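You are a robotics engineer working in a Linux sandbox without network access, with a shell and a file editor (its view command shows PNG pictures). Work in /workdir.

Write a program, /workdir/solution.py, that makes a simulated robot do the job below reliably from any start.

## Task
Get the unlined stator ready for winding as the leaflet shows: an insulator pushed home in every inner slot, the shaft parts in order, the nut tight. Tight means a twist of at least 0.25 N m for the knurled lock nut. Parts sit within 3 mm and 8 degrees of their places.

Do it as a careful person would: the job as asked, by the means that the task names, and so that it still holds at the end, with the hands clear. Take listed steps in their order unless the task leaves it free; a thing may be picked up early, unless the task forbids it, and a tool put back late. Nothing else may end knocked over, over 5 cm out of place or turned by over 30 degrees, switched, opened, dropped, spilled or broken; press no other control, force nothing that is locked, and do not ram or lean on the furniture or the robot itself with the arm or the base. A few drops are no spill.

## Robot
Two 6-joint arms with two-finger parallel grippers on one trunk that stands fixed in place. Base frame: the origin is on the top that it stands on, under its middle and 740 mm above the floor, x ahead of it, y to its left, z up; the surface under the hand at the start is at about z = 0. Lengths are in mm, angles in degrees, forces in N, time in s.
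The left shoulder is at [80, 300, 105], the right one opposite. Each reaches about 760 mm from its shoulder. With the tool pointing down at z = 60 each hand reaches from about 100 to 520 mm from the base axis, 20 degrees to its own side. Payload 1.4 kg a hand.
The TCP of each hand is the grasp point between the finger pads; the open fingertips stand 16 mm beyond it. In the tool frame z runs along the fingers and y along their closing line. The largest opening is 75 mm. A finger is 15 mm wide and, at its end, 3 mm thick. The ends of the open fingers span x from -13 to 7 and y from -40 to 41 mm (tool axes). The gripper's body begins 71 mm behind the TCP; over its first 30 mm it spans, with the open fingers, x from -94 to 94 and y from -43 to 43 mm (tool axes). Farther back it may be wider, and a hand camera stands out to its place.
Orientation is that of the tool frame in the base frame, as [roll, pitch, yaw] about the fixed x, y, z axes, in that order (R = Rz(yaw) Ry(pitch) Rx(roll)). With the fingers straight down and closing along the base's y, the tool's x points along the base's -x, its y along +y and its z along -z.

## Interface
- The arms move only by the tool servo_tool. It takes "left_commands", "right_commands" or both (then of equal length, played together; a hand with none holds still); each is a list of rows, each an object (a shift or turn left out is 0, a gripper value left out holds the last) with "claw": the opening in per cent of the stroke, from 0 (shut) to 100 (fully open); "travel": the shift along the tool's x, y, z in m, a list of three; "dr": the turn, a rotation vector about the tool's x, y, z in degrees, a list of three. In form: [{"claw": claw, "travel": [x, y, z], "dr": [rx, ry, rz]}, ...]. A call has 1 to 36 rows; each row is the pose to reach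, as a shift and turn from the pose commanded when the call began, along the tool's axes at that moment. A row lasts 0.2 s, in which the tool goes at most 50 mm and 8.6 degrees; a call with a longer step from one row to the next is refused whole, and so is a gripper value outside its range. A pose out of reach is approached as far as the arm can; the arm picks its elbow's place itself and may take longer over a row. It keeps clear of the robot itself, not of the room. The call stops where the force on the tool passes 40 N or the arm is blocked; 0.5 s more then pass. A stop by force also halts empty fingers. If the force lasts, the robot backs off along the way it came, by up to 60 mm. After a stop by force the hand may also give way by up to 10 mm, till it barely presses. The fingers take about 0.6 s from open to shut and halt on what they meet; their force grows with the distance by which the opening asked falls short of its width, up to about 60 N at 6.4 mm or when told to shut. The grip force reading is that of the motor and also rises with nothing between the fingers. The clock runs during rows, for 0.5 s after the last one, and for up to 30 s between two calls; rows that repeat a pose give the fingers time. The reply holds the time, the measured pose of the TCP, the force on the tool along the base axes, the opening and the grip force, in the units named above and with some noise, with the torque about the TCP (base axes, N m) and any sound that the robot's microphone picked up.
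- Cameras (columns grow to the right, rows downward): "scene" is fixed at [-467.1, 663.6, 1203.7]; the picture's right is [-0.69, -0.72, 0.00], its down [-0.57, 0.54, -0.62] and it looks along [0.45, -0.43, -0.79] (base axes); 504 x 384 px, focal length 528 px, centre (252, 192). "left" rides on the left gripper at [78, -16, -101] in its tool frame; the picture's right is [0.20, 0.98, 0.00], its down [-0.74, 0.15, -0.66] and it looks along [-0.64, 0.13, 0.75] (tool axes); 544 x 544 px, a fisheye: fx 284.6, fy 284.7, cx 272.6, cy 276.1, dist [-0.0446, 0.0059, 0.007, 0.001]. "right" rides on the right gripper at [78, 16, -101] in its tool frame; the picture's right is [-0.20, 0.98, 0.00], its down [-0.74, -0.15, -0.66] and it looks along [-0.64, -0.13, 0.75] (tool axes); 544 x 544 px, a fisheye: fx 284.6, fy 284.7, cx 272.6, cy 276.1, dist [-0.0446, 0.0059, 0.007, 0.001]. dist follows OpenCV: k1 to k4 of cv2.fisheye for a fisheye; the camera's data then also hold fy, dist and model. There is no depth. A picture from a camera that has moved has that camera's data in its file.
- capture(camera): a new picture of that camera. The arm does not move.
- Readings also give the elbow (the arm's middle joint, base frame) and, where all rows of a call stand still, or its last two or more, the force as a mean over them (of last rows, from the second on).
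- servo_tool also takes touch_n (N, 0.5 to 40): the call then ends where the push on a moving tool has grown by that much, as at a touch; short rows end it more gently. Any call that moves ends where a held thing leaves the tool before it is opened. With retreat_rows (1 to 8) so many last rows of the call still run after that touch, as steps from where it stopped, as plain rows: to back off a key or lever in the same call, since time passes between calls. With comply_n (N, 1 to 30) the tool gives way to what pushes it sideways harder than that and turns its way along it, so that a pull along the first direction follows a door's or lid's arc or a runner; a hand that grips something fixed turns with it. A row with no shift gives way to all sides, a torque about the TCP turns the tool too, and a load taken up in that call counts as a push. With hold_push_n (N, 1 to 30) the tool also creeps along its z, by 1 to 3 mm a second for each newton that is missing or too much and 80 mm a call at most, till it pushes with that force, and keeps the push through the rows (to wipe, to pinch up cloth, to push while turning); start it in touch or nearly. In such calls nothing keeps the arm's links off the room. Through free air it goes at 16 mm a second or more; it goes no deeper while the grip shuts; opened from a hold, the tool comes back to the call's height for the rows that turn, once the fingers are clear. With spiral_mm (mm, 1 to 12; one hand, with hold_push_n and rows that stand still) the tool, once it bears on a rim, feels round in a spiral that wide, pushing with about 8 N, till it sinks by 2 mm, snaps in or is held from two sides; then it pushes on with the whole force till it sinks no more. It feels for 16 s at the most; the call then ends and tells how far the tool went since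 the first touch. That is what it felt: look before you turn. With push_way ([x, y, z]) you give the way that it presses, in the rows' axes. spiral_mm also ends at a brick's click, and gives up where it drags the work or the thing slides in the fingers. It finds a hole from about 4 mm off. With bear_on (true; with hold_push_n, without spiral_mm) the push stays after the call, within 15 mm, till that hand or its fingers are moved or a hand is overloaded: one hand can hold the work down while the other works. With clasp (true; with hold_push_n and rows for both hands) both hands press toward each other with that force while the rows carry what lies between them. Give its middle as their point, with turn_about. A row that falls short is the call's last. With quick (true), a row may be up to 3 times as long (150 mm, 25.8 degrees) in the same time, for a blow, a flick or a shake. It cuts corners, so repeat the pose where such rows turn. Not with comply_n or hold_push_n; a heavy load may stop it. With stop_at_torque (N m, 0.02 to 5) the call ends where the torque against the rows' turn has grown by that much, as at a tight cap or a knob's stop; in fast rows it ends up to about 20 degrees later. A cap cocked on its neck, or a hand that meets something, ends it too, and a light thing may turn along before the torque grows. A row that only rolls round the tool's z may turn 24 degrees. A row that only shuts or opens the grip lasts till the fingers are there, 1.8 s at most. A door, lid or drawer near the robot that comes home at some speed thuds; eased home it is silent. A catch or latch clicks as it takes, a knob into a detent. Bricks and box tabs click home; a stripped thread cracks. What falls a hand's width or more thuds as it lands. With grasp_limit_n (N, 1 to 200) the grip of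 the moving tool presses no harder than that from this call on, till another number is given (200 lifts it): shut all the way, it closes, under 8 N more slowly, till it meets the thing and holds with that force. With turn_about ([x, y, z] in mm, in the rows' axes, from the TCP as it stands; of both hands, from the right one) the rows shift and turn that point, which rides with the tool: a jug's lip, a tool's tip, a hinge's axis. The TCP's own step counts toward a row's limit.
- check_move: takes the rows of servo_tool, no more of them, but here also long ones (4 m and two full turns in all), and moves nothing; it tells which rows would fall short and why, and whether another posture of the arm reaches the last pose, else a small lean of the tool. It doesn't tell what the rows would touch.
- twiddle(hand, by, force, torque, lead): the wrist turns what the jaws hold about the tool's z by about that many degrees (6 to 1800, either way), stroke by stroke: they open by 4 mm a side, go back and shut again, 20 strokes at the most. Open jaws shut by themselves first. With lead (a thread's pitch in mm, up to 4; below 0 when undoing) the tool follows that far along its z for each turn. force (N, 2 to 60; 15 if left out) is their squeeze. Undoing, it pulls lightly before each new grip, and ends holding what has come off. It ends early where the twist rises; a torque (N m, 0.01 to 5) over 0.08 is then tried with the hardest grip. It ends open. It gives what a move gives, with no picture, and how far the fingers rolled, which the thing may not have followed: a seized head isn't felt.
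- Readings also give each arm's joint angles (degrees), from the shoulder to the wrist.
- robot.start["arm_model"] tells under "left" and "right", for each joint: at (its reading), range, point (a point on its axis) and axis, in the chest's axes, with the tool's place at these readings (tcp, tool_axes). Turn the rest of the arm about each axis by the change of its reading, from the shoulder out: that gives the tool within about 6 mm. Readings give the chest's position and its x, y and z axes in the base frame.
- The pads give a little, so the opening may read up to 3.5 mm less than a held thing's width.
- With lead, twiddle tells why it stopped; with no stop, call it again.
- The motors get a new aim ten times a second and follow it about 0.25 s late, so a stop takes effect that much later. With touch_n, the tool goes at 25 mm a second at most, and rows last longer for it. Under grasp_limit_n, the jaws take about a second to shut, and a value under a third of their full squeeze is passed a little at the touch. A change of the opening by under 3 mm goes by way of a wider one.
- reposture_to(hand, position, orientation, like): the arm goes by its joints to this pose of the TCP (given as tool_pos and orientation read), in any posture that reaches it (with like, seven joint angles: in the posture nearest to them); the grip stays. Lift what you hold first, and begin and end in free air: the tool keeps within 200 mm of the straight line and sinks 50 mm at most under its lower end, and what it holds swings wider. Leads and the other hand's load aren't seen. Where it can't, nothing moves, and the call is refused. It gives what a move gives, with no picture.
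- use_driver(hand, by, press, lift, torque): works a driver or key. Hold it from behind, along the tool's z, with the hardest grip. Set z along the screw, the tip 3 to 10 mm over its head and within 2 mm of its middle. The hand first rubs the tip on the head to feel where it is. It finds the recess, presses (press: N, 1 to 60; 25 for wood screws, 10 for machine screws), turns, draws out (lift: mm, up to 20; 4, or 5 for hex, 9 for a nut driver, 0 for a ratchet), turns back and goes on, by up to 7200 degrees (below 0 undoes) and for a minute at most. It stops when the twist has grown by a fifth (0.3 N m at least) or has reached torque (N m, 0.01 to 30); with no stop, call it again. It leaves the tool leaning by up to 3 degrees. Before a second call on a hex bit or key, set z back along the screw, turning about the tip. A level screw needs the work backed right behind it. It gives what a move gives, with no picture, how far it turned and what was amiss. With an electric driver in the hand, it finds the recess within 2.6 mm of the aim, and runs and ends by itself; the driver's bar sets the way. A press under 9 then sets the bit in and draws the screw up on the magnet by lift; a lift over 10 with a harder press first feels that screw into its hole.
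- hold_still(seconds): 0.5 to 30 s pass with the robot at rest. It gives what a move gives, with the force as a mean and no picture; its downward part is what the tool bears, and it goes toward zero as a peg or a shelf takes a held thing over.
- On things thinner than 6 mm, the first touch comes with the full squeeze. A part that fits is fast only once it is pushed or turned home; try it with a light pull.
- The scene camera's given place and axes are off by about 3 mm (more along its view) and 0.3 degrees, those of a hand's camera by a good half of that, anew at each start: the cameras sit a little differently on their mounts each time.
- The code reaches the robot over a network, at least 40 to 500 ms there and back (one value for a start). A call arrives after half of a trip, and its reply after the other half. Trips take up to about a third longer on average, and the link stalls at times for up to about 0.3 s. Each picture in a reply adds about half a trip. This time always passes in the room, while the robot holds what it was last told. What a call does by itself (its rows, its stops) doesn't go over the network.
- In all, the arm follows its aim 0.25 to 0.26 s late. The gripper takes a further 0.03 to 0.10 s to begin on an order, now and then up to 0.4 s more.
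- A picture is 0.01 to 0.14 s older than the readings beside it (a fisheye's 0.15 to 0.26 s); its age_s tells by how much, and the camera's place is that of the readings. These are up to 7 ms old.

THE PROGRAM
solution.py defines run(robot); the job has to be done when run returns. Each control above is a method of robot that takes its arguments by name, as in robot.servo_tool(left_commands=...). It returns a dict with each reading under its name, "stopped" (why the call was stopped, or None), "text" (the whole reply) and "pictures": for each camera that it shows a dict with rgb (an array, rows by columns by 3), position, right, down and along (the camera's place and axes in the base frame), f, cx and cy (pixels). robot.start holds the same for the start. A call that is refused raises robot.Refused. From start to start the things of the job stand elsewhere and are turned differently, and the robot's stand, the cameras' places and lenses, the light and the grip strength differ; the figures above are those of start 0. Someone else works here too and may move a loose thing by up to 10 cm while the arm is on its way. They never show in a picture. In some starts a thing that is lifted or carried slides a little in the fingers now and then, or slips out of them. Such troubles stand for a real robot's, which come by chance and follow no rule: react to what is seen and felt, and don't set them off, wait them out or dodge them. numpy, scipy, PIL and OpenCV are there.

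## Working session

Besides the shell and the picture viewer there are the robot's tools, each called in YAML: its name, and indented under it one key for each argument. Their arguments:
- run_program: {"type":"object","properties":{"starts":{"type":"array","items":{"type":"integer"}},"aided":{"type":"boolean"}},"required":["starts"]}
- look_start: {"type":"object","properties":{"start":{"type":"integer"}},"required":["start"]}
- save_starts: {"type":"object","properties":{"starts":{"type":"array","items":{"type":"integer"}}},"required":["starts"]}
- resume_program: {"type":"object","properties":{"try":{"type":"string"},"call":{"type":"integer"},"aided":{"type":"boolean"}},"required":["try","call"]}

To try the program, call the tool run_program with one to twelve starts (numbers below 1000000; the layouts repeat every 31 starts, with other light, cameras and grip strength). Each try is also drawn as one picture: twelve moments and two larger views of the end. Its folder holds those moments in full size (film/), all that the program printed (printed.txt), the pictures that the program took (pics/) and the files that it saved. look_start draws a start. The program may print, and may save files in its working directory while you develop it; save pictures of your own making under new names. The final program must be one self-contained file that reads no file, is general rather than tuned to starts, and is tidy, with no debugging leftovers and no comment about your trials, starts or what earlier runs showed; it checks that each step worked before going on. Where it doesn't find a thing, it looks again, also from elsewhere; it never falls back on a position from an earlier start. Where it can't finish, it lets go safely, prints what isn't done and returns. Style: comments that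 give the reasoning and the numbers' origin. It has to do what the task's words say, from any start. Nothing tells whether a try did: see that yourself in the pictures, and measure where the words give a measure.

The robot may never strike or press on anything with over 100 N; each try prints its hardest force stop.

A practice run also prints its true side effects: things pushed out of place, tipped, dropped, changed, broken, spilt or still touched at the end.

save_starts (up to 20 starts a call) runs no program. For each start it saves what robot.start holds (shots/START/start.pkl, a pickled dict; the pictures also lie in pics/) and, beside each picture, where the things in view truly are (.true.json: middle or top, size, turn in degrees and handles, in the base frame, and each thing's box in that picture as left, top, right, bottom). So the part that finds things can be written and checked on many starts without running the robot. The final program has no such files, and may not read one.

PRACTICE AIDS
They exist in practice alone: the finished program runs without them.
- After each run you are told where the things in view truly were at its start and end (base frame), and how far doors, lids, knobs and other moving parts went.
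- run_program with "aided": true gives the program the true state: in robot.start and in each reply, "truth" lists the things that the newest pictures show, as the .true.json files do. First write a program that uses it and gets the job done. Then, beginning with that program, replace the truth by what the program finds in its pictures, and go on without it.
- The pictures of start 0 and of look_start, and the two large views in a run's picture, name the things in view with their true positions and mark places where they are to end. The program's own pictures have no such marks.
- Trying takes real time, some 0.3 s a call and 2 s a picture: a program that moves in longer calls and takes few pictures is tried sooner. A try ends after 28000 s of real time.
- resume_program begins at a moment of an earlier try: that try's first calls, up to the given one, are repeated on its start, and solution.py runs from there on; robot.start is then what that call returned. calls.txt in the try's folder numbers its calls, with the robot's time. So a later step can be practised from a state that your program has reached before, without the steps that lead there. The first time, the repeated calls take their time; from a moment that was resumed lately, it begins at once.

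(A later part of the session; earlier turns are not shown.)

```bash
cd /workdir; cat src/i_job.py
```

```text
# --------------------------------------------------------------------- job

# Postures from which a hand's camera sees all of its half of the bench, with the hand over 200 mm up.
SURVEY = np.array([(0, 0, 85, 80, 90, 0), (40, 0, 85, 80, 90, 0), (62, 0, 85, 84, 85, 85), (25, 10, 75, 84, 85, 85),
                   (-15, 10, 75, 84, 85, 85), (-55, 10, 75, 84, 85, 85), (-85, -12, 96, 84, 90, -85),
                   (-45, -12, 96, 84, 90, -85), (-5, -12, 96, 84, 90, -85), (35, -12, 96, 84, 90, -85),
                   (70, -12, 96, 84, 90, -85), (15, -25, 108, 86, 90, 0), (-50, -10, 92, 84, 90, 0)], float)
# Yaw, roll and least pitch of the hand for looking at one place from several sides.
VANTAGES = [(-80, -10, 20), (-60, 12, 15), (0, 0, 40), (0, 0, 18), (60, -12, 15), (80, 10, 20)]
NUT_TURNS = 8.0                        # the nut has 9 mm to go on a pitch of 1.5 mm; the rest is to spare
TIGHT = 0.42                           # N m: the task's 0.25 and what the friction in the reading may vary
PATIENCE = 30                          # steps without progress; a part that is regrasped thrice takes eight


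def vantages(arm, point, lowest, kinds=VANTAGES):
    """Postures that have this point in the middle of the picture, with the tool no lower than that."""
    postures, bearing = [], heading(point - shoulder(arm.side))
    for yaw, roll, least in kinds:
        for pitch, distance in itertools.product(range(least, 61, 6), range(125, 300, 20)):
            R = rot_z(bearing) @ rot_y(-pitch) @ rot_x(roll) @ rot_z(yaw) @ DOWN
            tool = Pose(point - R @ [25, 0, distance], R)
            if tool.p[2] > lowest and distance < 129 + 4 * (pitch - least) and arm.room(arm.solve(tool)) > 3:
                postures.append(arm.solve(tool))
                break
    return postures


class Job:
    def __init__(self, robot):
        self.arms = [Arm(robot, "left"), Arm(robot, "right")]
        self.scene = self.planner = None
        self.arm = self.arms[0]            # the one at work; the other is parked
        self.held = None                   # the step whose part is in the hand
        self.inspected = self.slots_checked = self.tight = False
        self.pushes = collections.Counter()        # how often each slot's insulator has been pushed
        self.idle = 0                      # steps since the job last got on

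    # ---- getting about

    def go(self, goal, rest=2):
        """Take the working arm, with what it holds, clear of everything to these joint angles."""
        arm, cloud, load = self.arm, self.scene.obstacles(), self.held and self.held.load
        way = None if goal is None else route(arm, arm.angles, goal, cloud, load)
        if way is None and goal is not None:
            legs = route(arm, arm.angles, PARK, cloud, load), route(arm, PARK, goal, cloud, load)
            way = None if None in legs else legs[0] + legs[1]
        if way is None:
            raise NoWay(f"the {arm.name} hand has no clear way")
        arm.travel(way, rest)

    def change_to(self, arm):
        if arm is not self.arm:
            self.go(PARK, 0)
            self.arm = arm

    # ---- looking

    @staticmethod
    def sweep(arm, postures):
        """Views from those of these high postures that the arm can get to. It ends parked."""
        views = []
        for angles in postures:
            with contextlib.suppress(NoWay):
                arm.travel([angles], 2)
                views.append(arm.look())
        arm.travel([PARK])
        return views

    def survey(self):
        """Find the stator, learn the arms' errors from how it shows, and find all the parts."""
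        # Straight up at first, then pitched outward, as the wrist can't stay upright any higher.
        for arm in self.arms:
            up = [raised(arm, arm.tool, height) for height in (25, 55, 85)]
            arm.travel(up + [PARK] * (arm is not self.arm))
        views = [view for arm in self.arms for view in self.sweep(arm, SURVEY)]
        stator = learn(self.arms, None, views)
        if stator is None:
            raise Mishap("the stator is nowhere to be seen")
        for arm in self.arms:
            if norm((stator.p - shoulder(arm.side))[:2]) < 680:
                views += self.sweep(arm, vantages(arm, stator.p + CORE_TOP * UP, 200))
                stator = learn(self.arms, stator, views)
        self.scene = Scene(stator)
        # An arm that has hardly seen the stator is still degrees out, and is left parked.
        sightings = collections.Counter(view.arm for view in views if view.sighting is not None)
        log('sightings', [sightings[arm] for arm in self.arms], 'stator', self.scene.stator.p)  #DBG
        self.arms = [arm for arm in self.arms if sightings[arm] >= 4]
        if not self.arms:
            raise Mishap("the stator shows in too few pictures")
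        self.arm, self.planner = self.arms[0], Planner(self.scene, self.arms)
        views = [view for view in views if view.arm in self.arms]
        self.scene.map_bench(views)
        self.scene.search(views)

    def tour(self, point, lowest):
        """Views of a point from several sides."""
        views = []
        for kinds in (VANTAGES[1::2], VANTAGES[::2]):
            for angles in vantages(self.arm, point, lowest, kinds):
                if len(views) < 3:
                    with contextlib.suppress(NoWay):
                        self.go(angles)
                        views.append(self.arm.look())
        return views

    def seek(self, thing, point):
        """Look round this point of the bench for a thing that isn't where it should be."""
        scene, self.arm.claw = self.scene, 75.0
        views, known = self.tour(point * [1, 1, 0], 105), thing in scene.things
        if known:
            if len(scene.best_views(views, thing.middle, 2)) < 2:
                # Its place is hidden from here, so nothing speaks against what was seen before.
                thing.doubted = True
                return
            scene.things.remove(thing)
        others = list(scene.things)
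        scene.update(views)
        found = min((new for new in scene.things if new.shape is thing.shape and new not in others),
                    key=lambda new: norm(new.middle - point), default=None)
        thing.doubted = found is not None and norm(found.middle - thing.middle) < 8
        if known and not thing.doubted:
            scene.shun(thing.middle)
            scene.mirages += [(thing.shape, thing.middle)] * (found is None)
        if found is not None:
            log('found', found.shape.name, found.middle, found.pose.R[2, 2], found.floor, found.match)  #DBG
            # It keeps its record, so that what has failed with it isn't tried again and again.
            thing.pose, thing.floor = found.pose, found.floor
            scene.things[scene.things.index(found)] = thing

    def look_everywhere(self):
        views, self.idle = [], self.idle + PATIENCE // 4
        for arm in sorted(self.arms, key=lambda arm: arm is not self.arm):
            self.change_to(arm)
            arm.claw = 75.0
            self.go(PARK, 0)
            views += self.sweep(arm, SURVEY)
        self.scene.update(views)

    def inspect(self):
        """See from several sides where the stator stands now, and what is in it and on it."""
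        scene, yaw, places = self.scene, heading(self.scene.stator.R[:, 0]), []
        if self.held is None:
            self.change_to(min(self.arms, key=lambda arm: norm(shoulder(arm.side) - scene.stator.p) - 120 * (arm is self.arm)))
            self.arm.claw = 75.0
        views = self.tour(scene.stator.p + CORE_TOP * UP, 200)
        for view in views:
            reckoned = view.pose
            found = scene.stator if lock_on_stator(view, scene.stator) else search_stator(view)
            if found is not None:
                found = reckoned * view.pose.inv() * found
                places.append([*found.out(CORE_TOP * UP)[:2], yaw + wrap(heading(found.R[:, 0]) - yaw, SLOT_STEP)])
            view.pose = reckoned
        if not places:
            raise Mishap("the stator is nowhere to be seen")
        shift, turn = stator_frame(np.mean(places, 0)).apart(scene.stator)
        log('inspect', len(views), np.array(places) - [*scene.stator.p[:2], yaw])  #DBG
        if shift > 2.0 or turn > 1.5:
            scene.stator = stator_frame(np.mean(places, 0))
        views = [view for view in views if lock_on_stator(view, scene.stator)]
        for view in views: spy(view, NUT, scene.seat(GUARD), 'inspect')  #DBG
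        if len(views) >= 2:
            scene.take_stock(views)
        self.inspected = True
        return views

    def sight_stator(self, view):
        """Lock a view on the stator. Gives the map from the scene to the arm's own reckoning there.

        If the hand hides too much of it, the reckoning alone is good to a millimetre after an inspection.
        """
        reckoned = view.pose
        if lock_on_stator(view, self.scene.stator):
            log('lock', len(view.eyelets[0]), (reckoned * view.pose.inv()).out(self.scene.stator.p + CORE_TOP * UP) - self.scene.stator.p - CORE_TOP * UP)  #DBG
        elif not self.inspected:
            self.inspect()
            raise Mishap("the stator didn't show where it was, and has been looked at again")
        return reckoned * view.pose.inv()

    def hover(self, tool):
        """Come down beside the shaft, having seen from above it that the stator is still there. Gives the view."""
        self.go(raised(self.arm, tool, 45), 1)
        self.sight_stator(self.arm.look())
        self.go(raised(self.arm, tool))
        return self.arm.look()

    def sight_load(self, view):
        """See how the part sits in the jaws."""
        step, shape = self.held, self.held.thing.shape
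        tool = view.pose * view.arm.model.seat.inv()
        spy(view, shape, tool * step.tool.inv(), 'prior')  #DBG
        part = fit_in_jaws(view, shape, tool * step.tool.inv(), tool, tool.out(PINCH))
        spy(view, shape, part, 'hand')  #DBG
        if shape is PLATE:
            turn, clarity = notch_turn(view, part)
            log('notches', turn, clarity)  #DBG
            part = turned(part, turn * (clarity > 0.3))
        step.tool = part.inv() * tool

    def check_load(self, view):
        """Make sure that the part is still held so that it can be fitted."""
        if self.holds_well():
            self.sight_load(view)
        if not self.holds_well() or self.held.slid:
            raise Mishap(f"the {self.held.thing.shape.name} has moved in the jaws")

    # ---- taking and putting down

    def holds_well(self, width=None):
        """Whether the jaws span the part as planned. The pads give, so they read up to 3.5 mm less."""
        return -4.5 < self.arm.opening - (width or self.held.grasp.width) < 2.0

    def pick(self, step):
        """Take the step's part, unless a close look shows that it has to be planned anew."""
        arm, thing, grasp, shape = step.arm, step.thing, step.grasp, step.thing.shape
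        self.change_to(arm)
        cloud, gap = self.scene.obstacles(thing), 0.5 - self.planner.daring
        _, tool, near, far = self.planner.on_bench(step.hold, shape, thing.pose, thing.floor, cloud, 3.0, gap + 2)
        arm.claw = grasp.opening
        self.go(overlook(arm, tool.moved(far), grasp.opening, cloud))
        before, view = thing.pose, arm.look()
        seen = self.scene.confirm(thing, view)
        spy(view, shape, thing.pose, 'pick')  #DBG
        log('close look', seen, pose_miss(thing.pose, before))  #DBG
        if not seen and not thing.doubted:
            self.seek(thing, thing.middle)
            return
        tool = thing.pose * before.inv() * tool
        shift, turn = thing.pose.apart(before)
        if shift > 10 or turn > 20 or self.planner.ease(arm, [tool, tool.moved(near)], grasp.opening, cloud, 0.5, gap) is None:
            return
        if arm.tool.apart(tool)[1] > 8:
            self.go(raised(arm, tool.moved(far)), 0)
        arm.settle(tool, 0.7 * near, 1.4)
        arm.grip(0, grasp_limit_n=25 if shape is INSULATOR else 40)
        log('width', arm.opening, grasp.width)  #DBG
        # A part that is gripped aslant may well turn, and is only to be put down anyway.
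        if not self.holds_well(grasp.width) and not (grasp.cost >= ASLANT and arm.opening > 8):
            if arm.opening < 3 and not seen:
                self.scene.mirages.append((shape, thing.middle))
                self.scene.things.remove(thing)
            arm.grip(grasp.opening)
            arm.shift(near)
            self.seek(thing, thing.middle)
            raise Mishap(f"the jaws didn't close on the {shape.name}")
        self.scene.things.remove(thing)
        self.planner.failed[thing, step.hold] -= 1
        # The part is held as far off as the hand stood, except across the jaws, which centre it.
        off = tool.inv() * arm.tool
        self.held, step.tool = step, grasp.tool * Pose(off.p * [1, 0, 1], off.R)
        if shape is PLATE and thing.upright:
            step.tool = Pose([0, 0, 0], rot_z(-notch_turn(view, tool * grasp.tool.inv())[0])) * step.tool
        arm.burden, self.inspected, thing.doubted = WEIGHTS[shape], False, False
        arm.shift(near, 5)

    def let_go(self, opening):
        self.held, self.arm.burden = None, 0.0
        self.arm.grip(opening)

    def shelve(self):
        """Give up on what the held part was to do: it goes back on the bench."""
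        step = self.held
        self.planner.failed[step.hold, step.target] += step.tries
        if isinstance(step.target, Pose):
            self.scene.shun(step.target.out(step.thing.shape.middle))
            step.thing.chain = []
        plan = self.planner.relay(step.thing, step.hold)
        step.target, step.tries = step.thing.pose if plan is None else plan.target, 0

    def put_down(self):
        """Set the part on the bench, level, for another grasp."""
        arm, step, shape = self.arm, self.held, self.held.thing.shape
        floor, cloud = round(step.target.out(shape.corners)[:, 2].min()), self.scene.obstacles(step.thing)
        way = self.planner.on_bench(step.hold, shape, step.target, floor, cloud, 0.5, -3.0)
        if way is None:
            raise Mishap(f"there is no room to put the {shape.name} down")
        part = way.tool * step.grasp.tool.inv()
        self.go(raised(arm, way.tool.moved(way.far)))
        if self.holds_well():
            self.sight_load(arm.look())
        tool = part * step.tool
        if self.planner.ease(arm, [tool, tool.moved(way.near)], step.grasp.opening, cloud, 0.5, -3.0) is None:
            tool = way.tool
        arm.settle(tool.moved(way.near / 3), 0.4 * way.near, 2.0)
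        arm.press([tool.moved(h * UP) for h in (5, 2, 0, 0, 0)], [-f * UP for f in (0, 0, 0, 1, 2)], step.tool.into([0, 0, 0]))
        shift = (arm.tool.p - tool.p) * [1, 1, 0]
        log('put down', pose_miss(arm.tool, tool))  #DBG
        arm.press([tool], [0 * UP], PINCH)
< truncated lines 288-320 >
...ells better than the picture how the part sits in the jaws.
            off = (part.p - slot.p) * [1, 1, 0]
            mouth = slot.moved(off * max(0.0, 1 - 1 / (norm(off) + 1e-6)))
            if swing:
                # A turn about the narrow end brings the wide end over the slot.
                wiggle = [(turned(mouth * toe, yaw) * toe.inv()).moved(-5.5 * UP) for yaw in swing * np.sin(np.linspace(0, 2 * math.pi, 13))]
                wiggle = [pose for pose in wiggle if self.arm.room(self.arm.solve(pose * self.held.tool)) > 0]
                part = self.bear(wiggle, [-2 * UP] * len(wiggle)) if wiggle else part
                log('wiggled', slot.p[2] - part.p[2])  #DBG
            if slot.p[2] - part.p[2] > 3.5:
                part = self.bear([mouth.moved(-down * UP) for down in (6, 8, INSERT_DEPTH, INSERT_DEPTH)], [-UP] * 4)
                log('down', pose_miss(slot.inv() * part, Pose([0, 0, 0])))  #DBG
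            if slot.p[2] - part.p[2] > INSERT_DEPTH - 1.5:
                break
        return slot.p[2] - part.p[2]

    def line_slot(self):
        arm, step, k = self.arm, self.held, self.held.target
        view = self.hover(self.scene.slot(k).moved(HOVER * UP) * step.tool)
        slot = self.sight_stator(view) * self.scene.slot(k)
        self.check_load(view)
        depth = self.lead_down(slot, self.feel_in(slot))
        if depth < INSERT_DEPTH - 2.5:
            # Stuck on the face, it shows by how much it sits higher in the jaws; the hand gives by 1 mm.
            if 1 < depth < 4.5:
                step.tool = step.tool.moved(-min(depth - 1, 2.5) * UP)
            raise Mishap(f"the insulator didn't go into slot {k}")
        self.let_go(step.grasp.width + 6)
        self.scene.lined.add(k)
        self.scene.proud.add(k)
        arm.shift(18 * UP)
        self.push_home(k, slot)

    def push_home(self, k, slot=None):
        """Press on the cuff with the fingertips. slot is its place as the working arm has just seen it."""
        self.pushes[k] += 1
        arm, home = self.planner.push_hold(k, self.arm)
        if arm is None:
            raise NoWay(f"slot {k} is out of reach")
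        fresh = slot is not None and arm is self.arm
        self.change_to(arm)
        arm.claw = PUSH_OPENING
        if not fresh:
            slot = self.sight_stator(self.hover(self.scene.slot(k).moved(HOVER * UP) * home)) * self.scene.slot(k)
        home = slot * home
        if arm.tool.apart(home)[1] > 25:
            self.go(raised(arm, home, 25), 0)
        arm.follow(arm.line(arm.tool, home.moved(18 * UP), 8), 2)
        arm.press([home.moved(h * UP) for h in (14, 10, 6, 3, 0, 0, 0, 0)], [-f * UP for f in (0, 0, 0, 0, 1, 3, 6, 8)],
                  FINGERTIP.mean(0))
        sunk = home.p[2] - arm.tool.p[2]
        log('pushed', pose_miss(slot.inv() * arm.tool, slot.inv() * home)[:3], math.degrees(math.acos(-home.R[2, 2])), 'left', -sunk)  #DBG
        arm.follow(arm.line(home, home.moved(20 * UP), 7))
        # The hand gives by about 1.5 mm under these 8 N; with no cuff under it, it would go on by over 5 mm.
        if -0.7 < sunk < 4.5:
            self.scene.proud.discard(k)
        else:
            self.inspect()

    def thread(self):
        """Put a shaft part over the shaft's top and lead it down to its seat."""
        arm, step, shape = self.arm, self.held, self.held.thing.shape
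        costs = self.planner.on_shaft(arm, step.tool, shape, np.arange(SLOTS) * SLOT_STEP)
        if not costs:
            raise Mishap(f"the {shape.name} can't be threaded on with this grasp")
        turn = min(costs, key=costs.get)
        if shape is NUT:
            # It starts as far anticlockwise as it can, for a long first stroke.
            turns = self.planner.stroke(arm, step.tool, SHAFT_TOP + 3) or [turn]
            turn = max(costs, key=lambda turn: wrap(turn - np.mean(turns)) - 20 * costs[turn])
        top = turned(self.scene.stator, turn).moved(SHAFT_TOP * UP)
        self.go(arm.solve(top.moved(20 * UP) * step.tool))
        view = arm.look()
        top = self.sight_stator(view) * top
        self.check_load(view)
        if shape is NUT:
            return self.start_nut(top, (turn - turns[-1] + 20) % 360 - 20)
        depth = top.p[2] - self.feel_in(top).p[2]
        travel = SHAFT_TOP - self.scene.seat(shape).p[2]
        while depth < travel - 1.0:
            aim = min(travel, depth + 12)
            part = self.bear([top.moved(-down * UP) for down in np.linspace(depth, aim, 5)[1:]], [-UP] * 4, 2)
            log('lower', aim, pose_miss(top.inv() * part, Pose([0, 0, 0])))  #DBG
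            if top.p[2] - part.p[2] < aim - 1.5:
                stir = [1.5 * polar(1.0, angle) - 2 * UP for angle in range(0, 720, 60)] + [-2 * UP]
                part = self.bear([part.moved(-UP)] * len(stir), stir)
                log('stir', pose_miss(top.inv() * part, Pose([0, 0, 0])))  #DBG
            if top.p[2] - part.p[2] < depth + 1:
                break
            depth = top.p[2] - part.p[2]
        # The part may have slid in the jaws by some millimetres.
        if depth < travel - 4:
            arm.shift((depth + 10) * UP)
            raise Mishap(f"the {shape.name} didn't go down the shaft")
        for _ in range(3 * (shape is PLATE)):
            view = arm.look()
            lock_on_stator(view, self.scene.stator)
            turn, clarity = notch_turn(view, self.scene.seat(PLATE))
            log('notches at seat', turn, clarity)  #DBG
            if abs(turn) < 2.5 or clarity < 0.3:
                break
            part = self.bear([turned(part, -turn)] * 2, [-UP] * 2)
        self.let_go(step.grasp.width + 4)
        self.scene.stack.append(shape)
        arm.shift((travel + 10) * UP, 10)

    def start_nut(self, top, sweep):
        """Set the nut on the shaft's top, turn it clockwise by sweep under a light push, and try it with a pull."""
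        arm = self.arm
        arm.settle(top.moved(2 * UP) * self.held.tool, 8 * UP, 1.1)
        self.bear([top] * 4, [-push * UP for push in range(4)], 2)
        parts = [turned(top, -turn) for turn in np.linspace(0, sweep, math.ceil(abs(sweep) / 6) + 1)]
        low = self.bear(parts, [-3 * UP] * len(parts), 2).p[2]
        lifted = self.bear(parts[-1:] * 3, [0 * UP, 2 * UP, 4 * UP], 2).p[2] - low
        log('nut started', sweep, low - top.p[2], 'lifted', lifted)  #DBG
        # Under these 4 N the hand gives by up to 2 mm, and it rises by 9 mm with a loose nut.
        if lifted > 4.0:
            raise Mishap("the nut's thread didn't take")
        self.bear(parts[-1:] * 2, [-UP] * 2)
        self.let_go(48)
        self.scene.stack.append(NUT)
        arm.shift(20 * UP)

    def wind(self, tools, down):
        """Turn the nut through these tool poses under a push. Gives the twist against that, friction included."""
        try:
            self.arm.press(tools, [-down * UP] * len(tools), PINCH, 2)
        except Mishap:
            # Jaws that slip round a seated nut are reported as having lost it.
            if "left the tool" not in str(self.arm.reply["stopped"]):
                raise
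            return math.inf
        return self.arm.torque[2]

    def tighten(self):
        """Run the nut down in strokes, with so light a grip that the jaws slip when it seats; then pull it tight."""
        arm, tool, turns = self.planner.nut_hold(self.arm)
        if len(turns) < 5:
            raise Mishap("there is no room to turn the nut")
        self.change_to(arm)
        arm.claw, middle = 48.0, len(turns) // 2
        self.go(raised(arm, turned(self.scene.stator, turns[middle]).moved(NUT_GRIP_LEVEL * UP) * tool, 34))
        base = self.sight_stator(arm.look()) * self.scene.stator.moved(NUT_GRIP_LEVEL * UP)
        tools = [turned(base, turn) * tool for turn in turns]
        arm.settle(tools[middle], 20 * UP, 2.0)
        at, idle, seated = middle, [], False
        for _ in range(math.ceil(NUT_TURNS * 360 / (turns[0] - turns[-1]))):
            arm.follow([arm.solve(tool) for tool in tools[at::-1]], 2)
            if arm.adrift:
                arm.settle(tools[0], 4 * UP, 2.0)
            at = 0
            arm.grip(0, grasp_limit_n=60 if seated else 15)
            if not self.holds_well(2 * NUT.radius):
                arm.grip(48)
                self.scene.stack.remove(NUT)
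                raise Mishap("the nut isn't on the shaft")
            # Seated, the thread stiffens by 0.025 N m a degree, so it is turned on by one step of 6 degrees
            # at a time. A push of 15 N keeps the stator from turning along.
            was_seated, rising = seated, 0
            while at < len(tools) - 1 and seated == was_seated and not self.tight:
                last = min(len(tools) - 1, at + (1 if seated else 9))
                twist, at = self.wind(tools[at + 1:last + 1], 15 if seated else 3), last
                friction = np.median(idle) if len(idle) > 2 else 0.08
                log('wind', at, seated, twist, friction, arm.tool.p - tools[at].p, arm.opening)  #DBG
                if not seated:
                    idle.append(twist)
                    seated = twist > friction + 0.1
                elif twist < math.inf:
                    rising += twist > friction + 0.3
                    self.tight = twist > friction + TIGHT or rising > 2
            if was_seated:
                arm.press([tools[at]], [0 * UP], PINCH)
                # A whole stroke without a rise shows that it was only the arm's friction.
                seated = twist > friction + 0.1
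            arm.grip(48)
            if self.tight:
                break
        arm.shift(30 * UP)
        match, rise = rise_over(self.inspect(), NUT, self.scene.seat(NUT), np.arange(-3, 12, 0.25))
        log('nut height', match, rise)  #DBG
        if not self.tight or match > LIKELY and rise > 2:
            self.tight = False
            raise Mishap("the nut isn't down on the collar")

    # ---- the whole

    def undone(self):
        """What is still to be done, in its order."""
        empty = SLOTS - len(self.scene.lined) if self.scene else SLOTS
        return [f"line {empty} of the slots"] * (empty > 0) + ["push the insulators home"] * bool(empty or self.scene.proud) \
            + [f"put on the {shape.name}" for shape in SHAFT_PARTS[len(self.scene.stack) if self.scene else 0:]] \
            + ["tighten the nut"] * (not self.tight)

    def to_push(self):
        """The slots whose insulators stand proud, unless three pushes haven't changed that."""
        return [k for k in self.scene.proud if self.pushes[k] < 3]

    def fetch(self, shape):
        if not any(thing.shape is shape for thing in self.scene.things):
            self.inspect()
            if self.scene.missing(shape) > 0:
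                self.look_everywhere()
            if self.scene.missing(shape) > 0 and not any(thing.shape is shape for thing in self.scene.things):
                self.scene.mirages = []
                raise Mishap(f"no {shape.name} is to be seen")
            return
        step = self.planner.next_step(shape, self.arm)
        if step is None:
            self.look_everywhere()
            raise Mishap(f"no {shape.name} is within reach")
        log_step(self, step)  #DBG
        step.thing.failures += 1
        self.planner.failed[step.thing, step.hold] += 1
        self.pick(step)

    def deliver(self):
        step = self.held
        if step.tries >= 3 or step.target in self.scene.lined:
            self.shelve()
        step.tries += 1
        if isinstance(step.target, Pose):
            self.put_down()
        elif step.target is None:
            self.thread()
        else:
            self.line_slot()

    def advance(self):
        """Do the next thing that has to be done."""
        scene = self.scene
        if self.held is None: checkpoint(self)  #DBG
        if self.held is not None:
            self.deliver()
        elif self.to_push():
            self.push_home(min(self.to_push()))
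        elif len(scene.lined) < SLOTS:
            self.fetch(INSULATOR)
            self.slots_checked = False
        elif not self.slots_checked:
            self.inspect()
            self.slots_checked = not self.to_push()
        elif len(scene.stack) < len(SHAFT_PARTS):
            self.fetch(SHAFT_PARTS[len(scene.stack)])
        else:
            self.tighten()

    def back_off(self):
        """Rise from where the hand has got to: clear of the shaft if it holds a ring that may be on it."""
        arm = self.arm
        on_shaft = norm((arm.tool.out(PINCH) - self.scene.stator.p)[:2]) < 20
        height = max(SHAFT_TOP + 45 - arm.tool.p[2], 0) if on_shaft else 24.0 * (arm.tool.p[2] < 130)
        steps = [raised(arm, arm.tool, h) for h in np.arange(6, height + 1, 6)]
        if steps and steps[0] is not None:
            arm.follow([angles for angles in steps if angles is not None])

    def recover(self):
        """After a mishap, back off and find out what has become of the part."""
        arm, step = self.arm, self.held
        if step is None:
            if arm.claw == 0:
                arm.grip(min(75.0, arm.opening + 12))
            self.back_off()
            return
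        arm.grip(0)
        place = arm.tool.p
        if arm.opening < 3:
            self.let_go(4)
            self.back_off()
            if norm((place - self.scene.stator.p)[:2]) < CORE_RADIUS + 30:
                self.inspect()
            if self.scene.missing(step.thing.shape) > 0:
                self.seek(step.thing, place)
            return
        self.back_off()
        if not self.holds_well() or step.slid or isinstance(step.target, Pose):
            self.shelve()

    def work(self):
        """Go on until all is done, or until nothing has come of many steps in a row."""
        self.survey()
        self.carry_on()

    def carry_on(self):
        best = 0
        while not self.tight and self.idle <= PATIENCE:
            try:
                self.advance()
            except Mishap as mishap:
                print(mishap)
                log('MISHAP', mishap)  #DBG
                with contextlib.suppress(Mishap):
                    self.recover()
            done = len(self.scene.lined) + len(self.scene.stack)
            best, self.idle = max(best, done), (self.idle + 1) * (done <= best)

    def finish(self):
        """Put down what is still held, and take the hands clear."""
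        if self.held is not None:
            with contextlib.suppress(Mishap):
                self.shelve()
                self.put_down()
        if self.held is not None:
            self.let_go(75.0)
        if self.scene is not None:
            with contextlib.suppress(Mishap):
                self.back_off()
                self.go(PARK, 0)


def run(robot):
    job = Job(robot)
    try:
        job.work()
    except Mishap as mishap:
        print(mishap)
    job.finish()
    print("Not done: " + "; ".join(job.undone()) if job.undone() else "The stator is ready for winding.")
```

```bash
cd /workdir; sed -n 280,325p src/i_job.py; cat src/g_scene.py
```

```text
        tool = part * step.tool
        if self.planner.ease(arm, [tool, tool.moved(way.near)], step.grasp.opening, cloud, 0.5, -3.0) is None:
            tool = way.tool
        arm.settle(tool.moved(way.near / 3), 0.4 * way.near, 2.0)
        arm.press([tool.moved(h * UP) for h in (5, 2, 0, 0, 0)], [-f * UP for f in (0, 0, 0, 1, 2)], step.tool.into([0, 0, 0]))
        shift = (arm.tool.p - tool.p) * [1, 1, 0]
        log('put down', pose_miss(arm.tool, tool))  #DBG
        arm.press([tool], [0 * UP], PINCH)
        self.let_go(max(step.grasp.opening, arm.opening + 14))
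        step.thing.pose, step.thing.floor = part.moved(shift), floor
        self.scene.things.append(step.thing)
        arm.shift(way.near)

    # ---- fitting

    def bear(self, parts, forces, rest=1):
        """Lead the held part through these poses with these forces on its foot. Gives where it gets to."""
        step = self.held
        self.arm.press([part * step.tool for part in parts], forces, step.tool.into([-4, 0, 0]), rest)
        return self.arm.tool * step.tool.inv()

    def feel_in(self, mouth):
        """Dip the tilted part's toe in, slide it along till it is caught, and bring the part upright.

        This finds a hole that is 2 mm off, with forces of 2 N at the most. Gives where the part gets to.
        """
        shape = self.held.thing.shape
        ahead, dip = (-mouth.R[:, 0], 3.0) if shape is INSULATOR else (mouth.R[:, 0], 2.5)
        self.arm.settle(tilted(shape, mouth, TILT, SLIDE, -2) * self.held.tool, 10 * UP, 1.1)
        ways = [(TILT, SLIDE, depth) for depth in (0, dip - 1.5, dip)] + [(TILT, slide, dip) for slide in (4, 2, 0.5, 0.5)] \
            + [(tilt, 0.3, dip) for tilt in (8, 5, 2, 0, 0)]
        forces = [0 * UP, 0 * UP, -UP] + [push * ahead - UP for push in (0.3, 0.6, 1, 1.5)] + [ahead - 2 * UP] * 5
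        part = self.bear([tilted(shape, mouth, *way) for way in ways], forces)
        log('upright', pose_miss(mouth.inv() * part, Pose([0, 0, 0])))  #DBG
        return part

    def lead_down(self, slot, part):
        """Lead an insulator whose toe is caught down into its slot. Gives how deep it gets."""
        toe = Pose([-TEARDROP_LENGTH, 0, 0])
        for swing in (0, 8, 12):
            # Beyond a millimetre of slack, the slot tells better than the picture how the part sits in the jaws.
            off = (part.p - slot.p) * [1, 1, 0]
            mouth = slot.moved(off * max(0.0, 1 - 1 / (norm(off) + 1e-6)))
            if swing:
                # A turn about the narrow end brings the wide end over the slot.
                wiggle = [(turned(mouth * toe, yaw) * toe.inv()).moved(-5.5 * UP) for yaw in swing * np.sin(np.linspace(0, 2 * math.pi, 13))]
# ------------------------------------------------------------------- scene

RACK_LENGTH, RACK_WIDTH, RACK_TOP, PEG_TOP = 248.0, 42.0, 12.0, 31.0
PEGS = block(np.arange(-3, 4) * 34.0, (0,), (RACK_TOP,))
LIKELY, SURE = 0.47, 0.65              # matches of an outline: chance gives up to 0.45, a true part mostly 0.7
MAP_STEP = 4.0
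MAP = np.stack(np.meshgrid(np.arange(-20, 640, MAP_STEP), np.arange(-640, 880, MAP_STEP), [0.0], indexing="ij"), -1)[:, :, 0]
STATOR_BODY = Solids([np.r_[polar(r, np.arange(0, 360, 22.5)) + low * UP, polar(r, np.arange(0, 360, 22.5)) + high * UP]
                      for r, low, high in ((CORE_RADIUS + 2, CORE_BOTTOM, CORE_TOP), (SHAFT_RADIUS, CORE_TOP, SHAFT_TOP))])


def cell(points):
    """The indices of the map's cells under these points."""
    index = np.clip(np.round((points - MAP[0, 0])[..., :2] / MAP_STEP), 0, np.array(MAP.shape[:2]) - 1).astype(int)
    return index[..., 0], index[..., 1]


def patches(mask, least):
    """The connected pieces of a mask on the map, without all that is under least cells wide."""
    mask = cv2.morphologyEx(mask.astype(np.uint8), cv2.MORPH_CLOSE, np.ones((3, 3)))
    count, labels = cv2.connectedComponents(cv2.morphologyEx(mask, cv2.MORPH_OPEN, np.ones((least | 1,) * 2)))
    return [labels == k for k in range(1, count)]


def column(radius, low, high, step=5.0):
    """Points on the wall and the top of an upright cylinder."""
    def rim(r):
        return polar(r, np.linspace(0, 360, int(6.3 * r / step) + 2)[1:])

    return np.concatenate([rim(radius) + z * UP for z in np.linspace(low, high, int((high - low) / step) + 2)]
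                          + [rim(r) + high * UP for r in np.arange(radius - step, 0, -step)])


@functools.cache
def skin(shape):
    """Points on a part's surface, in its own frame."""
    if shape is INSULATOR:
        return np.concatenate([teardrop(7.4 if z >= BODY_LENGTH else 6.0)[::2] + z * UP for z in (0, 7, 14, 22, 27, 32)])
    return column(shape.radius, 0, shape.height)


def arm_foot(side):
    """Points on an arm's foot, with the bar across it that the robot keeps a hand away from (by check_move)."""
    bar = [(x + inset * (x > 0), y * (118 - 1.3 * inset), z) for inset, z in ((0, 14), (0, 28), (12, 43), (24, 58))
           for x, y in [(14, y) for y in np.linspace(-1, 1, 21)] + list(itertools.product((-26, -12, 0), (1, -1)))]
    return np.r_[column(42, 0, 60, 9), bar] + shoulder(side) * [1, 1, 0]


# The camera mast between the arms, and their feet.
ROBOT_POINTS = np.concatenate([column(52, 0, 70, 9), column(36, 70, 110, 9), column(24, 110, 330, 9), arm_foot(1), arm_foot(-1)])
STATOR_POINTS = np.concatenate([column(CORE_RADIUS, CORE_BOTTOM, CORE_TOP, 6), EYELETS + 2 * UP,
                                column(SHAFT_RADIUS, CORE_TOP, SHAFT_TOP, 4), column(50, 0, 16, 8)])
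FOOT_CORNERS = column(72, 0, 16, 8)    # the stator's square foot may be turned any way
RACK_POINTS = block(np.linspace(-RACK_LENGTH, RACK_LENGTH, 50) / 2, np.linspace(-RACK_WIDTH, RACK_WIDTH, 9) / 2, (RACK_TOP,))
PEG_POINTS = (PEGS[:, None] + block((-3, 0, 3), (-6, 0, 6), (10, PEG_TOP - RACK_TOP))).reshape(-1, 3)


class Thing:
    """A loose part, as it was last seen."""

    def __init__(self, shape, pose, floor):
        self.shape, self.pose, self.floor = shape, pose, floor
        self.failures = 0
        self.doubted = False               # whether a close look has missed it where others saw it
        self.chain = []                    # where it is planned to be put down on its way

    @property
    def middle(self):
        return self.pose.out(self.shape.middle)

    @property
    def upright(self):
        return self.pose.R[2, 2] > 0.9

    def carries(self, shape):
        """Whether a part of this kind may stand on it."""
        return shape is INSULATOR and self.shape.radius > 20 and self.upright


class Scene:
    """What is known of the bench and the things on it."""

    def __init__(self, stator):
        self.stator, self.things = stator, []
        self.lined = set()                 # the slots that have their insulator
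        self.proud = set()                 # those of them in which it isn't home yet
        self.stack = []                    # the parts that are on the shaft
        self.clear = self.behind = np.zeros(MAP.shape[:2], bool)       # bare bench; behind a board's front
        self.racks, self.boards = [], np.zeros((0, 3))
        self.mirages = []                  # places that looked like a part, and held none

    def slot(self, k):
        """The pose of an insulator whose foot is just at the mouth of slot k."""
        return self.stator * Pose([0, 0, 0], rot_z((k + 0.5) * SLOT_STEP)) * Pose([SLOT_CIRCLE, 0, CORE_TOP])

    def seat(self, shape):
        """The pose of a shaft part in its place."""
        return self.stator.moved((CORE_TOP + sum(s.height for s in SHAFT_PARTS[:SHAFT_PARTS.index(shape)])) * UP)

    def fixtures(self):
        """Points on all that stays where it is."""
        return np.concatenate([ROBOT_POINTS, self.boards, self.stator.out(STATOR_POINTS)]
                              + [rack.out(RACK_POINTS) for rack in self.racks]
                              + [self.seat(shape).out(skin(shape)) for shape in self.stack])

    def obstacles(self, without=None):
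        """Points on all that a hand has to keep clear of, but for this thing and what can't be where it is."""
        pegs = np.concatenate([rack.out(PEG_POINTS) for rack in self.racks] + [np.zeros((0, 3))])
        foot = self.stator.out(FOOT_CORNERS)
        if without is not None:
            pegs, foot = (points[np.linalg.norm((points - without.middle)[:, :2], axis=1) > reach]
                          for points, reach in ((pegs, 15), (foot, without.shape.radius + 20)))
        cuff = skin(INSULATOR)[skin(INSULATOR)[:, 2] > 30] - BODY_LENGTH * UP
        return np.concatenate([self.fixtures(), pegs, foot] + [self.slot(k).out(cuff) for k in self.lined]
                              + [t.pose.out(skin(t.shape)) for t in self.things if t is not without])

    def free_spots(self, without):
        """Bare places on the bench, well apart, where a part can be put down in between."""
        bare = self.clear.copy()
        for thing in [without] + self.things:
            near = np.linalg.norm(MAP[..., :2] - thing.middle[:2], axis=-1) < thing.shape.radius + 16
            bare[near] = thing is without and thing.floor == 0
        bare[cell(self.obstacles(without))] = False
        # Farther to the sides lie thin leads, which the map doesn't show.
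        bare &= abs(MAP[..., 1] - self.stator.p[1]) < 440
        room = MAP_STEP * cv2.distanceTransform(np.pad(bare, 1).astype(np.uint8), cv2.DIST_L2, 5)[1:-1, 1:-1]
        left, right = (np.linalg.norm((MAP - shoulder(side))[..., :2], axis=-1) for side in (1, -1))
        # An arm has most freedom about 290 mm from its shoulder, and a short carry is better.
        # The mast and the arms' feet leave a hand little room.
        worth = np.minimum(room, 90) - 0.04 * np.linalg.norm(MAP - self.stator.p, axis=-1) \
            - np.maximum(0, 165 - np.minimum(np.linalg.norm(MAP, axis=-1), np.minimum(left, right)))
        spots = []
        for reach, count in ((np.maximum(left, right), 3), (left, 4), (right, 4)):
            score = np.where((room > without.shape.radius + 18) & (abs(reach - 290) < 160), worth - 0.25 * abs(reach - 290), -np.inf)
            for _ in range(count):
                for spot in spots:
                    score[np.linalg.norm(MAP - spot, axis=-1) < 60] = -np.inf
                if np.isfinite(score.max()):
                    spots.append(MAP[np.unravel_index(score.argmax(), score.shape)])
        return spots

    def shun(self, point):
        """Put nothing down near this point from now on."""
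        self.clear = self.clear & (np.linalg.norm((MAP - point)[..., :2], axis=-1) > 20)

    def in_sight(self, view, points):
        """Which points a view shows, steeply enough to be of use, with neither hand nor stator in between."""
        points = np.asarray(points, float)
        ray = view.pose.p - points
        hidden = STATOR_BODY.hide(self.stator.into(view.pose.p), self.stator.into(points.reshape(-1, 3)), 1.0)
        return view.shows(points, 4.0) & (np.linalg.norm(ray, axis=-1) < 1.9 * ray[..., 2]) & ~hidden.reshape(ray.shape[:-1])

    def overhead(self, view, level):
        """The view's log colours on the map's cells at that level, and which cells it shows."""
        cells = MAP + level * UP
        coarse = self.in_sight(view, cells[1::3, 1::3]).astype(np.float32)
        shown = cv2.resize(coarse, cells.shape[1::-1], interpolation=cv2.INTER_LINEAR) > 0.8
        return np.log(view.sample(cv2.GaussianBlur(view.rgb, (0, 0), 1.2), cells) + np.float32(12)), shown

    def map_bench(self, views):
        """Tell bare bench, racks and standing boards apart by the median colour of all views."""
        x, y = MAP[..., 0], MAP[..., 1] - self.stator.p[1]
        mostly_bench = (abs(x - 250) < 160) & (abs(y) < 420) & (np.hypot(x - self.stator.p[0], y) > 110)
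        layers = []
        for view in views:
            colour, shown = self.overhead(view, 8.0)
            if (shown & mostly_bench).sum() > 500:
                layers.append(np.where(shown[..., None], colour - np.median(colour[shown & mostly_bench], 0), np.inf))
        layers = np.sort(layers, 0)
        count = np.isfinite(layers[..., :1]).sum(0)
        seen = count[..., 0] > 0
        red, green, blue = np.moveaxis(np.where(count > 0, np.take_along_axis(layers, count[None] // 2 % len(layers), 0)[0], 0), -1, 0)
        greenness, warmth = cv2.blur(green - (red + blue) / 2, (2, 2)), red - blue
        self.clear = seen & (abs(greenness) < 0.045) & (abs(warmth) < 0.2) & (abs(green) < 0.45)

        # Insulators may hide a piece of a rack, so its full length is slid along what shows of it.
        self.racks, wood = [], np.clip(warmth, 0, 0.2) * (abs(greenness + 0.1) < 0.085)
        along = block(np.arange(-RACK_LENGTH / 2, RACK_LENGTH / 2 + 1, 2), (-14, 0, 14), (0,))
        for patch in sorted(patches((wood > 0.15) & (green > -0.4), 6), key=lambda patch: -patch.sum()):
            middle, sides, turn = cv2.minAreaRect(MAP[patch][:, :2].astype(np.float32))
            if max(sides) > 80 and min(sides) < 70 and abs(middle[1] - self.stator.p[1]) < 560:
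                piece = Pose([*middle, 0], rot_z(turn + 90 * (sides[1] > sides[0])))
                rack = max((piece * Pose([shift, 0, 0]) for shift in range(-90, 91, 2)),
                           key=lambda rack: wood[cell(rack.out(along))].sum())
                if wood[cell(rack.out(along))].mean() > 0.13 and all(norm(rack.p - r.p) > 100 for r in self.racks):
                    self.racks.append(rack)

        # The leaflet leans back by 25 degrees from its front edge and is 200 mm tall; take it as steeper.
        standing = sum(patches(seen & (greenness < -0.04) & (x > 350), 14), np.zeros(x.shape, np.uint8))
        self.behind = np.cumsum(standing, 0) > 0
        wider = cv2.dilate(standing, np.ones((1, 7)))
        fronts = [MAP[wider[:, j].argmax(), j] for j in np.nonzero(wider.any(0))[0][::2]]
        self.boards = (np.reshape(fronts, (-1, 1, 3)) + np.outer(np.arange(0, 216, 8.0), [0.4, 0, 1])).reshape(-1, 3)

    # ---- finding the loose parts

    def missing(self, shape):
        placed = len(self.lined) if shape is INSULATOR else int(shape in self.stack)
        return (SLOTS if shape is INSULATOR else 1) - placed - sum(t.shape is shape for t in self.things)

    def floors_near(self, shape, point, slack):
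        """The levels on which a part may rest whose middle is within slack of this point."""
        # For each rack and broad ring: how far outside its edge the point is, how far that may be off, and its top.
        tops = [(max(abs(rack.into(point)[:2]) - [RACK_LENGTH / 2, RACK_WIDTH / 2]), slack + 6, RACK_TOP) for rack in self.racks] \
            + [(norm((t.middle - point)[:2]) - t.shape.radius, slack, t.floor + t.shape.height)
               for t in self.things if t.carries(shape)]
        on_bench = all(outside > -doubt for outside, doubt, _ in tops)
        return {top for outside, doubt, top in tops + [(-1, 0, 0.0)] * on_bench if outside < doubt}

    def taken(self, shape, point):
        """Whether a part can't be here, as something known is."""
        for thing in self.things:
            reach = 14.0 if thing.shape is INSULATOR else thing.shape.radius + 4
            if norm((thing.middle - point)[:2]) < reach and not thing.carries(shape):
                return True
        return norm((point - self.stator.p)[:2]) < 72 or any(kind is shape and norm((place - point)[:2]) < 12 for kind, place in self.mirages)

    def spots(self, shape, layers):
        """Points where, in most of the views, something stands out as this part would; strongest first."""
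        size, found = (7.0 if shape is INSULATOR else 0.6 * shape.radius) / MAP_STEP, []
        for level, pictures in layers.items():
            total, count = 0.0, 0.0
            for colour, shown in pictures:
                weight = shown.astype(np.float32)
                tint = colour @ np.float32(shape.tint) * weight
                near, wide = (cv2.GaussianBlur(tint, (0, 0), s) / (cv2.GaussianBlur(weight, (0, 0), s) + 1e-3)
                              for s in (0.8 * size, 2.5 * size))
                total, count = total + np.clip((near - wide) / shape.contrast, -0.3, 0.8) * weight, count + weight
            lift = total / (count + 0.3)
            peaks = (lift > 0.12) & (lift >= cv2.dilate(lift, np.ones((int(size) * 2 + 3,) * 2)))
            found += zip(lift[peaks], MAP[peaks] + level * UP)
        spots = []
        for _, point in sorted(found, key=lambda f: -f[0]):
            reach = [norm((point - shoulder(side))[:2]) for side in (1, -1)]
            if not self.behind[cell(point)] and 50 < min(reach) < 600 and norm(point[:2]) > 55 and abs(point[1] - self.stator.p[1]) < 620 \
                    and all(norm((point - other)[:2]) > 12 for other in spots):
                spots.append(point)
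        return spots

    def best_views(self, views, point, count):
        """The views that show the surroundings of this point largest and most steeply."""
        around = point + block((-12, 12), (-12, 12), (0,))
        views = [view for view in views if self.in_sight(view, around).all()]
        return sorted(views, key=lambda view: norm(view.pose.p - point) ** 2 / (view.pose.p - point)[2])[:count]

    def weigh(self, shape, pose, floor, views):
        """How well the best of these views bear out a part in this pose, and the part as they have it."""
        fits = sorted((best_match(view, shape, [pose], 2.5) for view in views), key=lambda f: -f[0])[:4]
        return np.mean([f[0] for f in fits]), Thing(shape, Pose(np.mean([f[1].p for f in fits], 0), fits[0][1].R), floor)

    def identify(self, shape, point, views):
        """The part that best explains what the views show near this point, and how well."""
        views, found = self.best_views(views, point, 6), [(0.0, None)]
        for floor, view in itertools.product(self.floors_near(shape, point, 12), views[:2]):
            match, pose = best_match(view, shape, rest_poses(view, shape, view.pixels(point), floor, shape.rests), 14)
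            if match > 0.35 and floor in self.floors_near(shape, pose.out(shape.middle), 3):
                found.append(self.weigh(shape, pose, floor, views))
        return max(found, key=lambda f: f[0])

    def on_pegs(self, views):
        """In a row on a rack the insulators run together in a picture, so each peg is tried by itself."""
        found = []
        for rack in self.racks:
            for peg in rack.out(PEGS):
                near = self.best_views(views, peg + 16 * UP, 6)
                poses = [INSULATOR.resting(rack.R @ rot_z(turn), peg, RACK_TOP) for turn in (90, -90)]
                if near and not self.taken(INSULATOR, peg):
                    found += [self.weigh(INSULATOR, best_match(view, INSULATOR, [pose], 6)[1], RACK_TOP, near)
                              for view in near[:2] for pose in poses]
        return found

    def search(self, views):
        """Look in these views for the parts that are not accounted for."""
        layers = {level: [self.overhead(view, level) for view in views] for level in (10.0, 26.0)}
        # An insulator may stand on a coloured ring and look like the nut, and the nut like the collar.
        for shapes in (COLOURED, (INSULATOR, NUT, COLLAR)):
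            found = []
            for shape in filter(self.missing, shapes):
                tries = 3 * self.missing(shape) + 8
                found += self.on_pegs(views) if shape is INSULATOR else []
                self.admit(found, SURE)
                for point in self.spots(shape, layers):
                    if tries and self.missing(shape) > 0 and not self.taken(shape, point):
                        tries -= 1
                        found.append(self.identify(shape, point, views))
                        self.admit(found[-1:], SURE)
            self.admit(found, LIKELY)

    def confirm(self, thing, view):
        """Refine a thing's pose from a close view. Gives whether it is still there."""
        shape = thing.shape
        turns = [0] if shape is not INSULATOR and thing.upright else [0, -15, 15, -30, 30, 180, 165, 195]
        match, pose = best_match(view, shape, [shape.resting(rot_z(turn) @ thing.pose.R, thing.middle, thing.floor)
                                               for turn in turns], 6)
        log('match', match)  #DBG
        if match > LIKELY:
            thing.pose = pose
        return match > LIKELY

    def take_stock(self, views):
        """Learn from views that are locked on the stator what is in its slots and on its shaft."""
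        if not self.stack:
            cuffs = [rise_over(views, CUFF, self.slot(k).moved(-BODY_LENGTH * UP), np.arange(-1, 16, 0.5)) for k in range(SLOTS)]
            log('cuffs', np.array(cuffs).T * [[10], [1]])  #DBG
            # A cuff mostly matches by over 0.5, and an empty slot by under 0.35, or under 0.23 low down.
            # Seen from one side only, a height may be out by 3 mm.
            self.lined = {k for k, (match, rise) in enumerate(cuffs) if match > (0.24 if k in self.lined and rise < 3.2 else 0.38)}
            self.proud = {k for k in self.lined if cuffs[k][1] > 3.2}
        for shape in SHAFT_PARTS[len(self.stack):][:len(self.lined) == SLOTS]:
            # The nut may be anywhere on its 9.5 mm of thread.
            highest = 11.0 if shape is NUT else 2.0
            match, rise = rise_over(views, shape, self.seat(shape), np.arange(-3, highest + 1.1, 0.5))
            log('on the shaft?', shape.name, match, rise)  #DBG
            if self.missing(shape) and match > LIKELY and -2 < rise < highest:
                self.stack.append(shape)

    def update(self, views):
        """Forget the things that these views show to be gone, and look for all that is missing."""
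        for thing in list(self.things):
            near = self.best_views(views, thing.middle, 4)
            if len(near) >= 2 and self.weigh(thing.shape, thing.pose, thing.floor, near)[0] < 0.3:
                self.things.remove(thing)
        if views:
            self.search(views)

    def admit(self, found, least):
        for match, thing in sorted(found, key=lambda f: -f[0]):
            if match > least and self.missing(thing.shape) > 0 and not self.taken(thing.shape, thing.middle):
                thing.match = match  #DBG
                self.things.append(thing)
```

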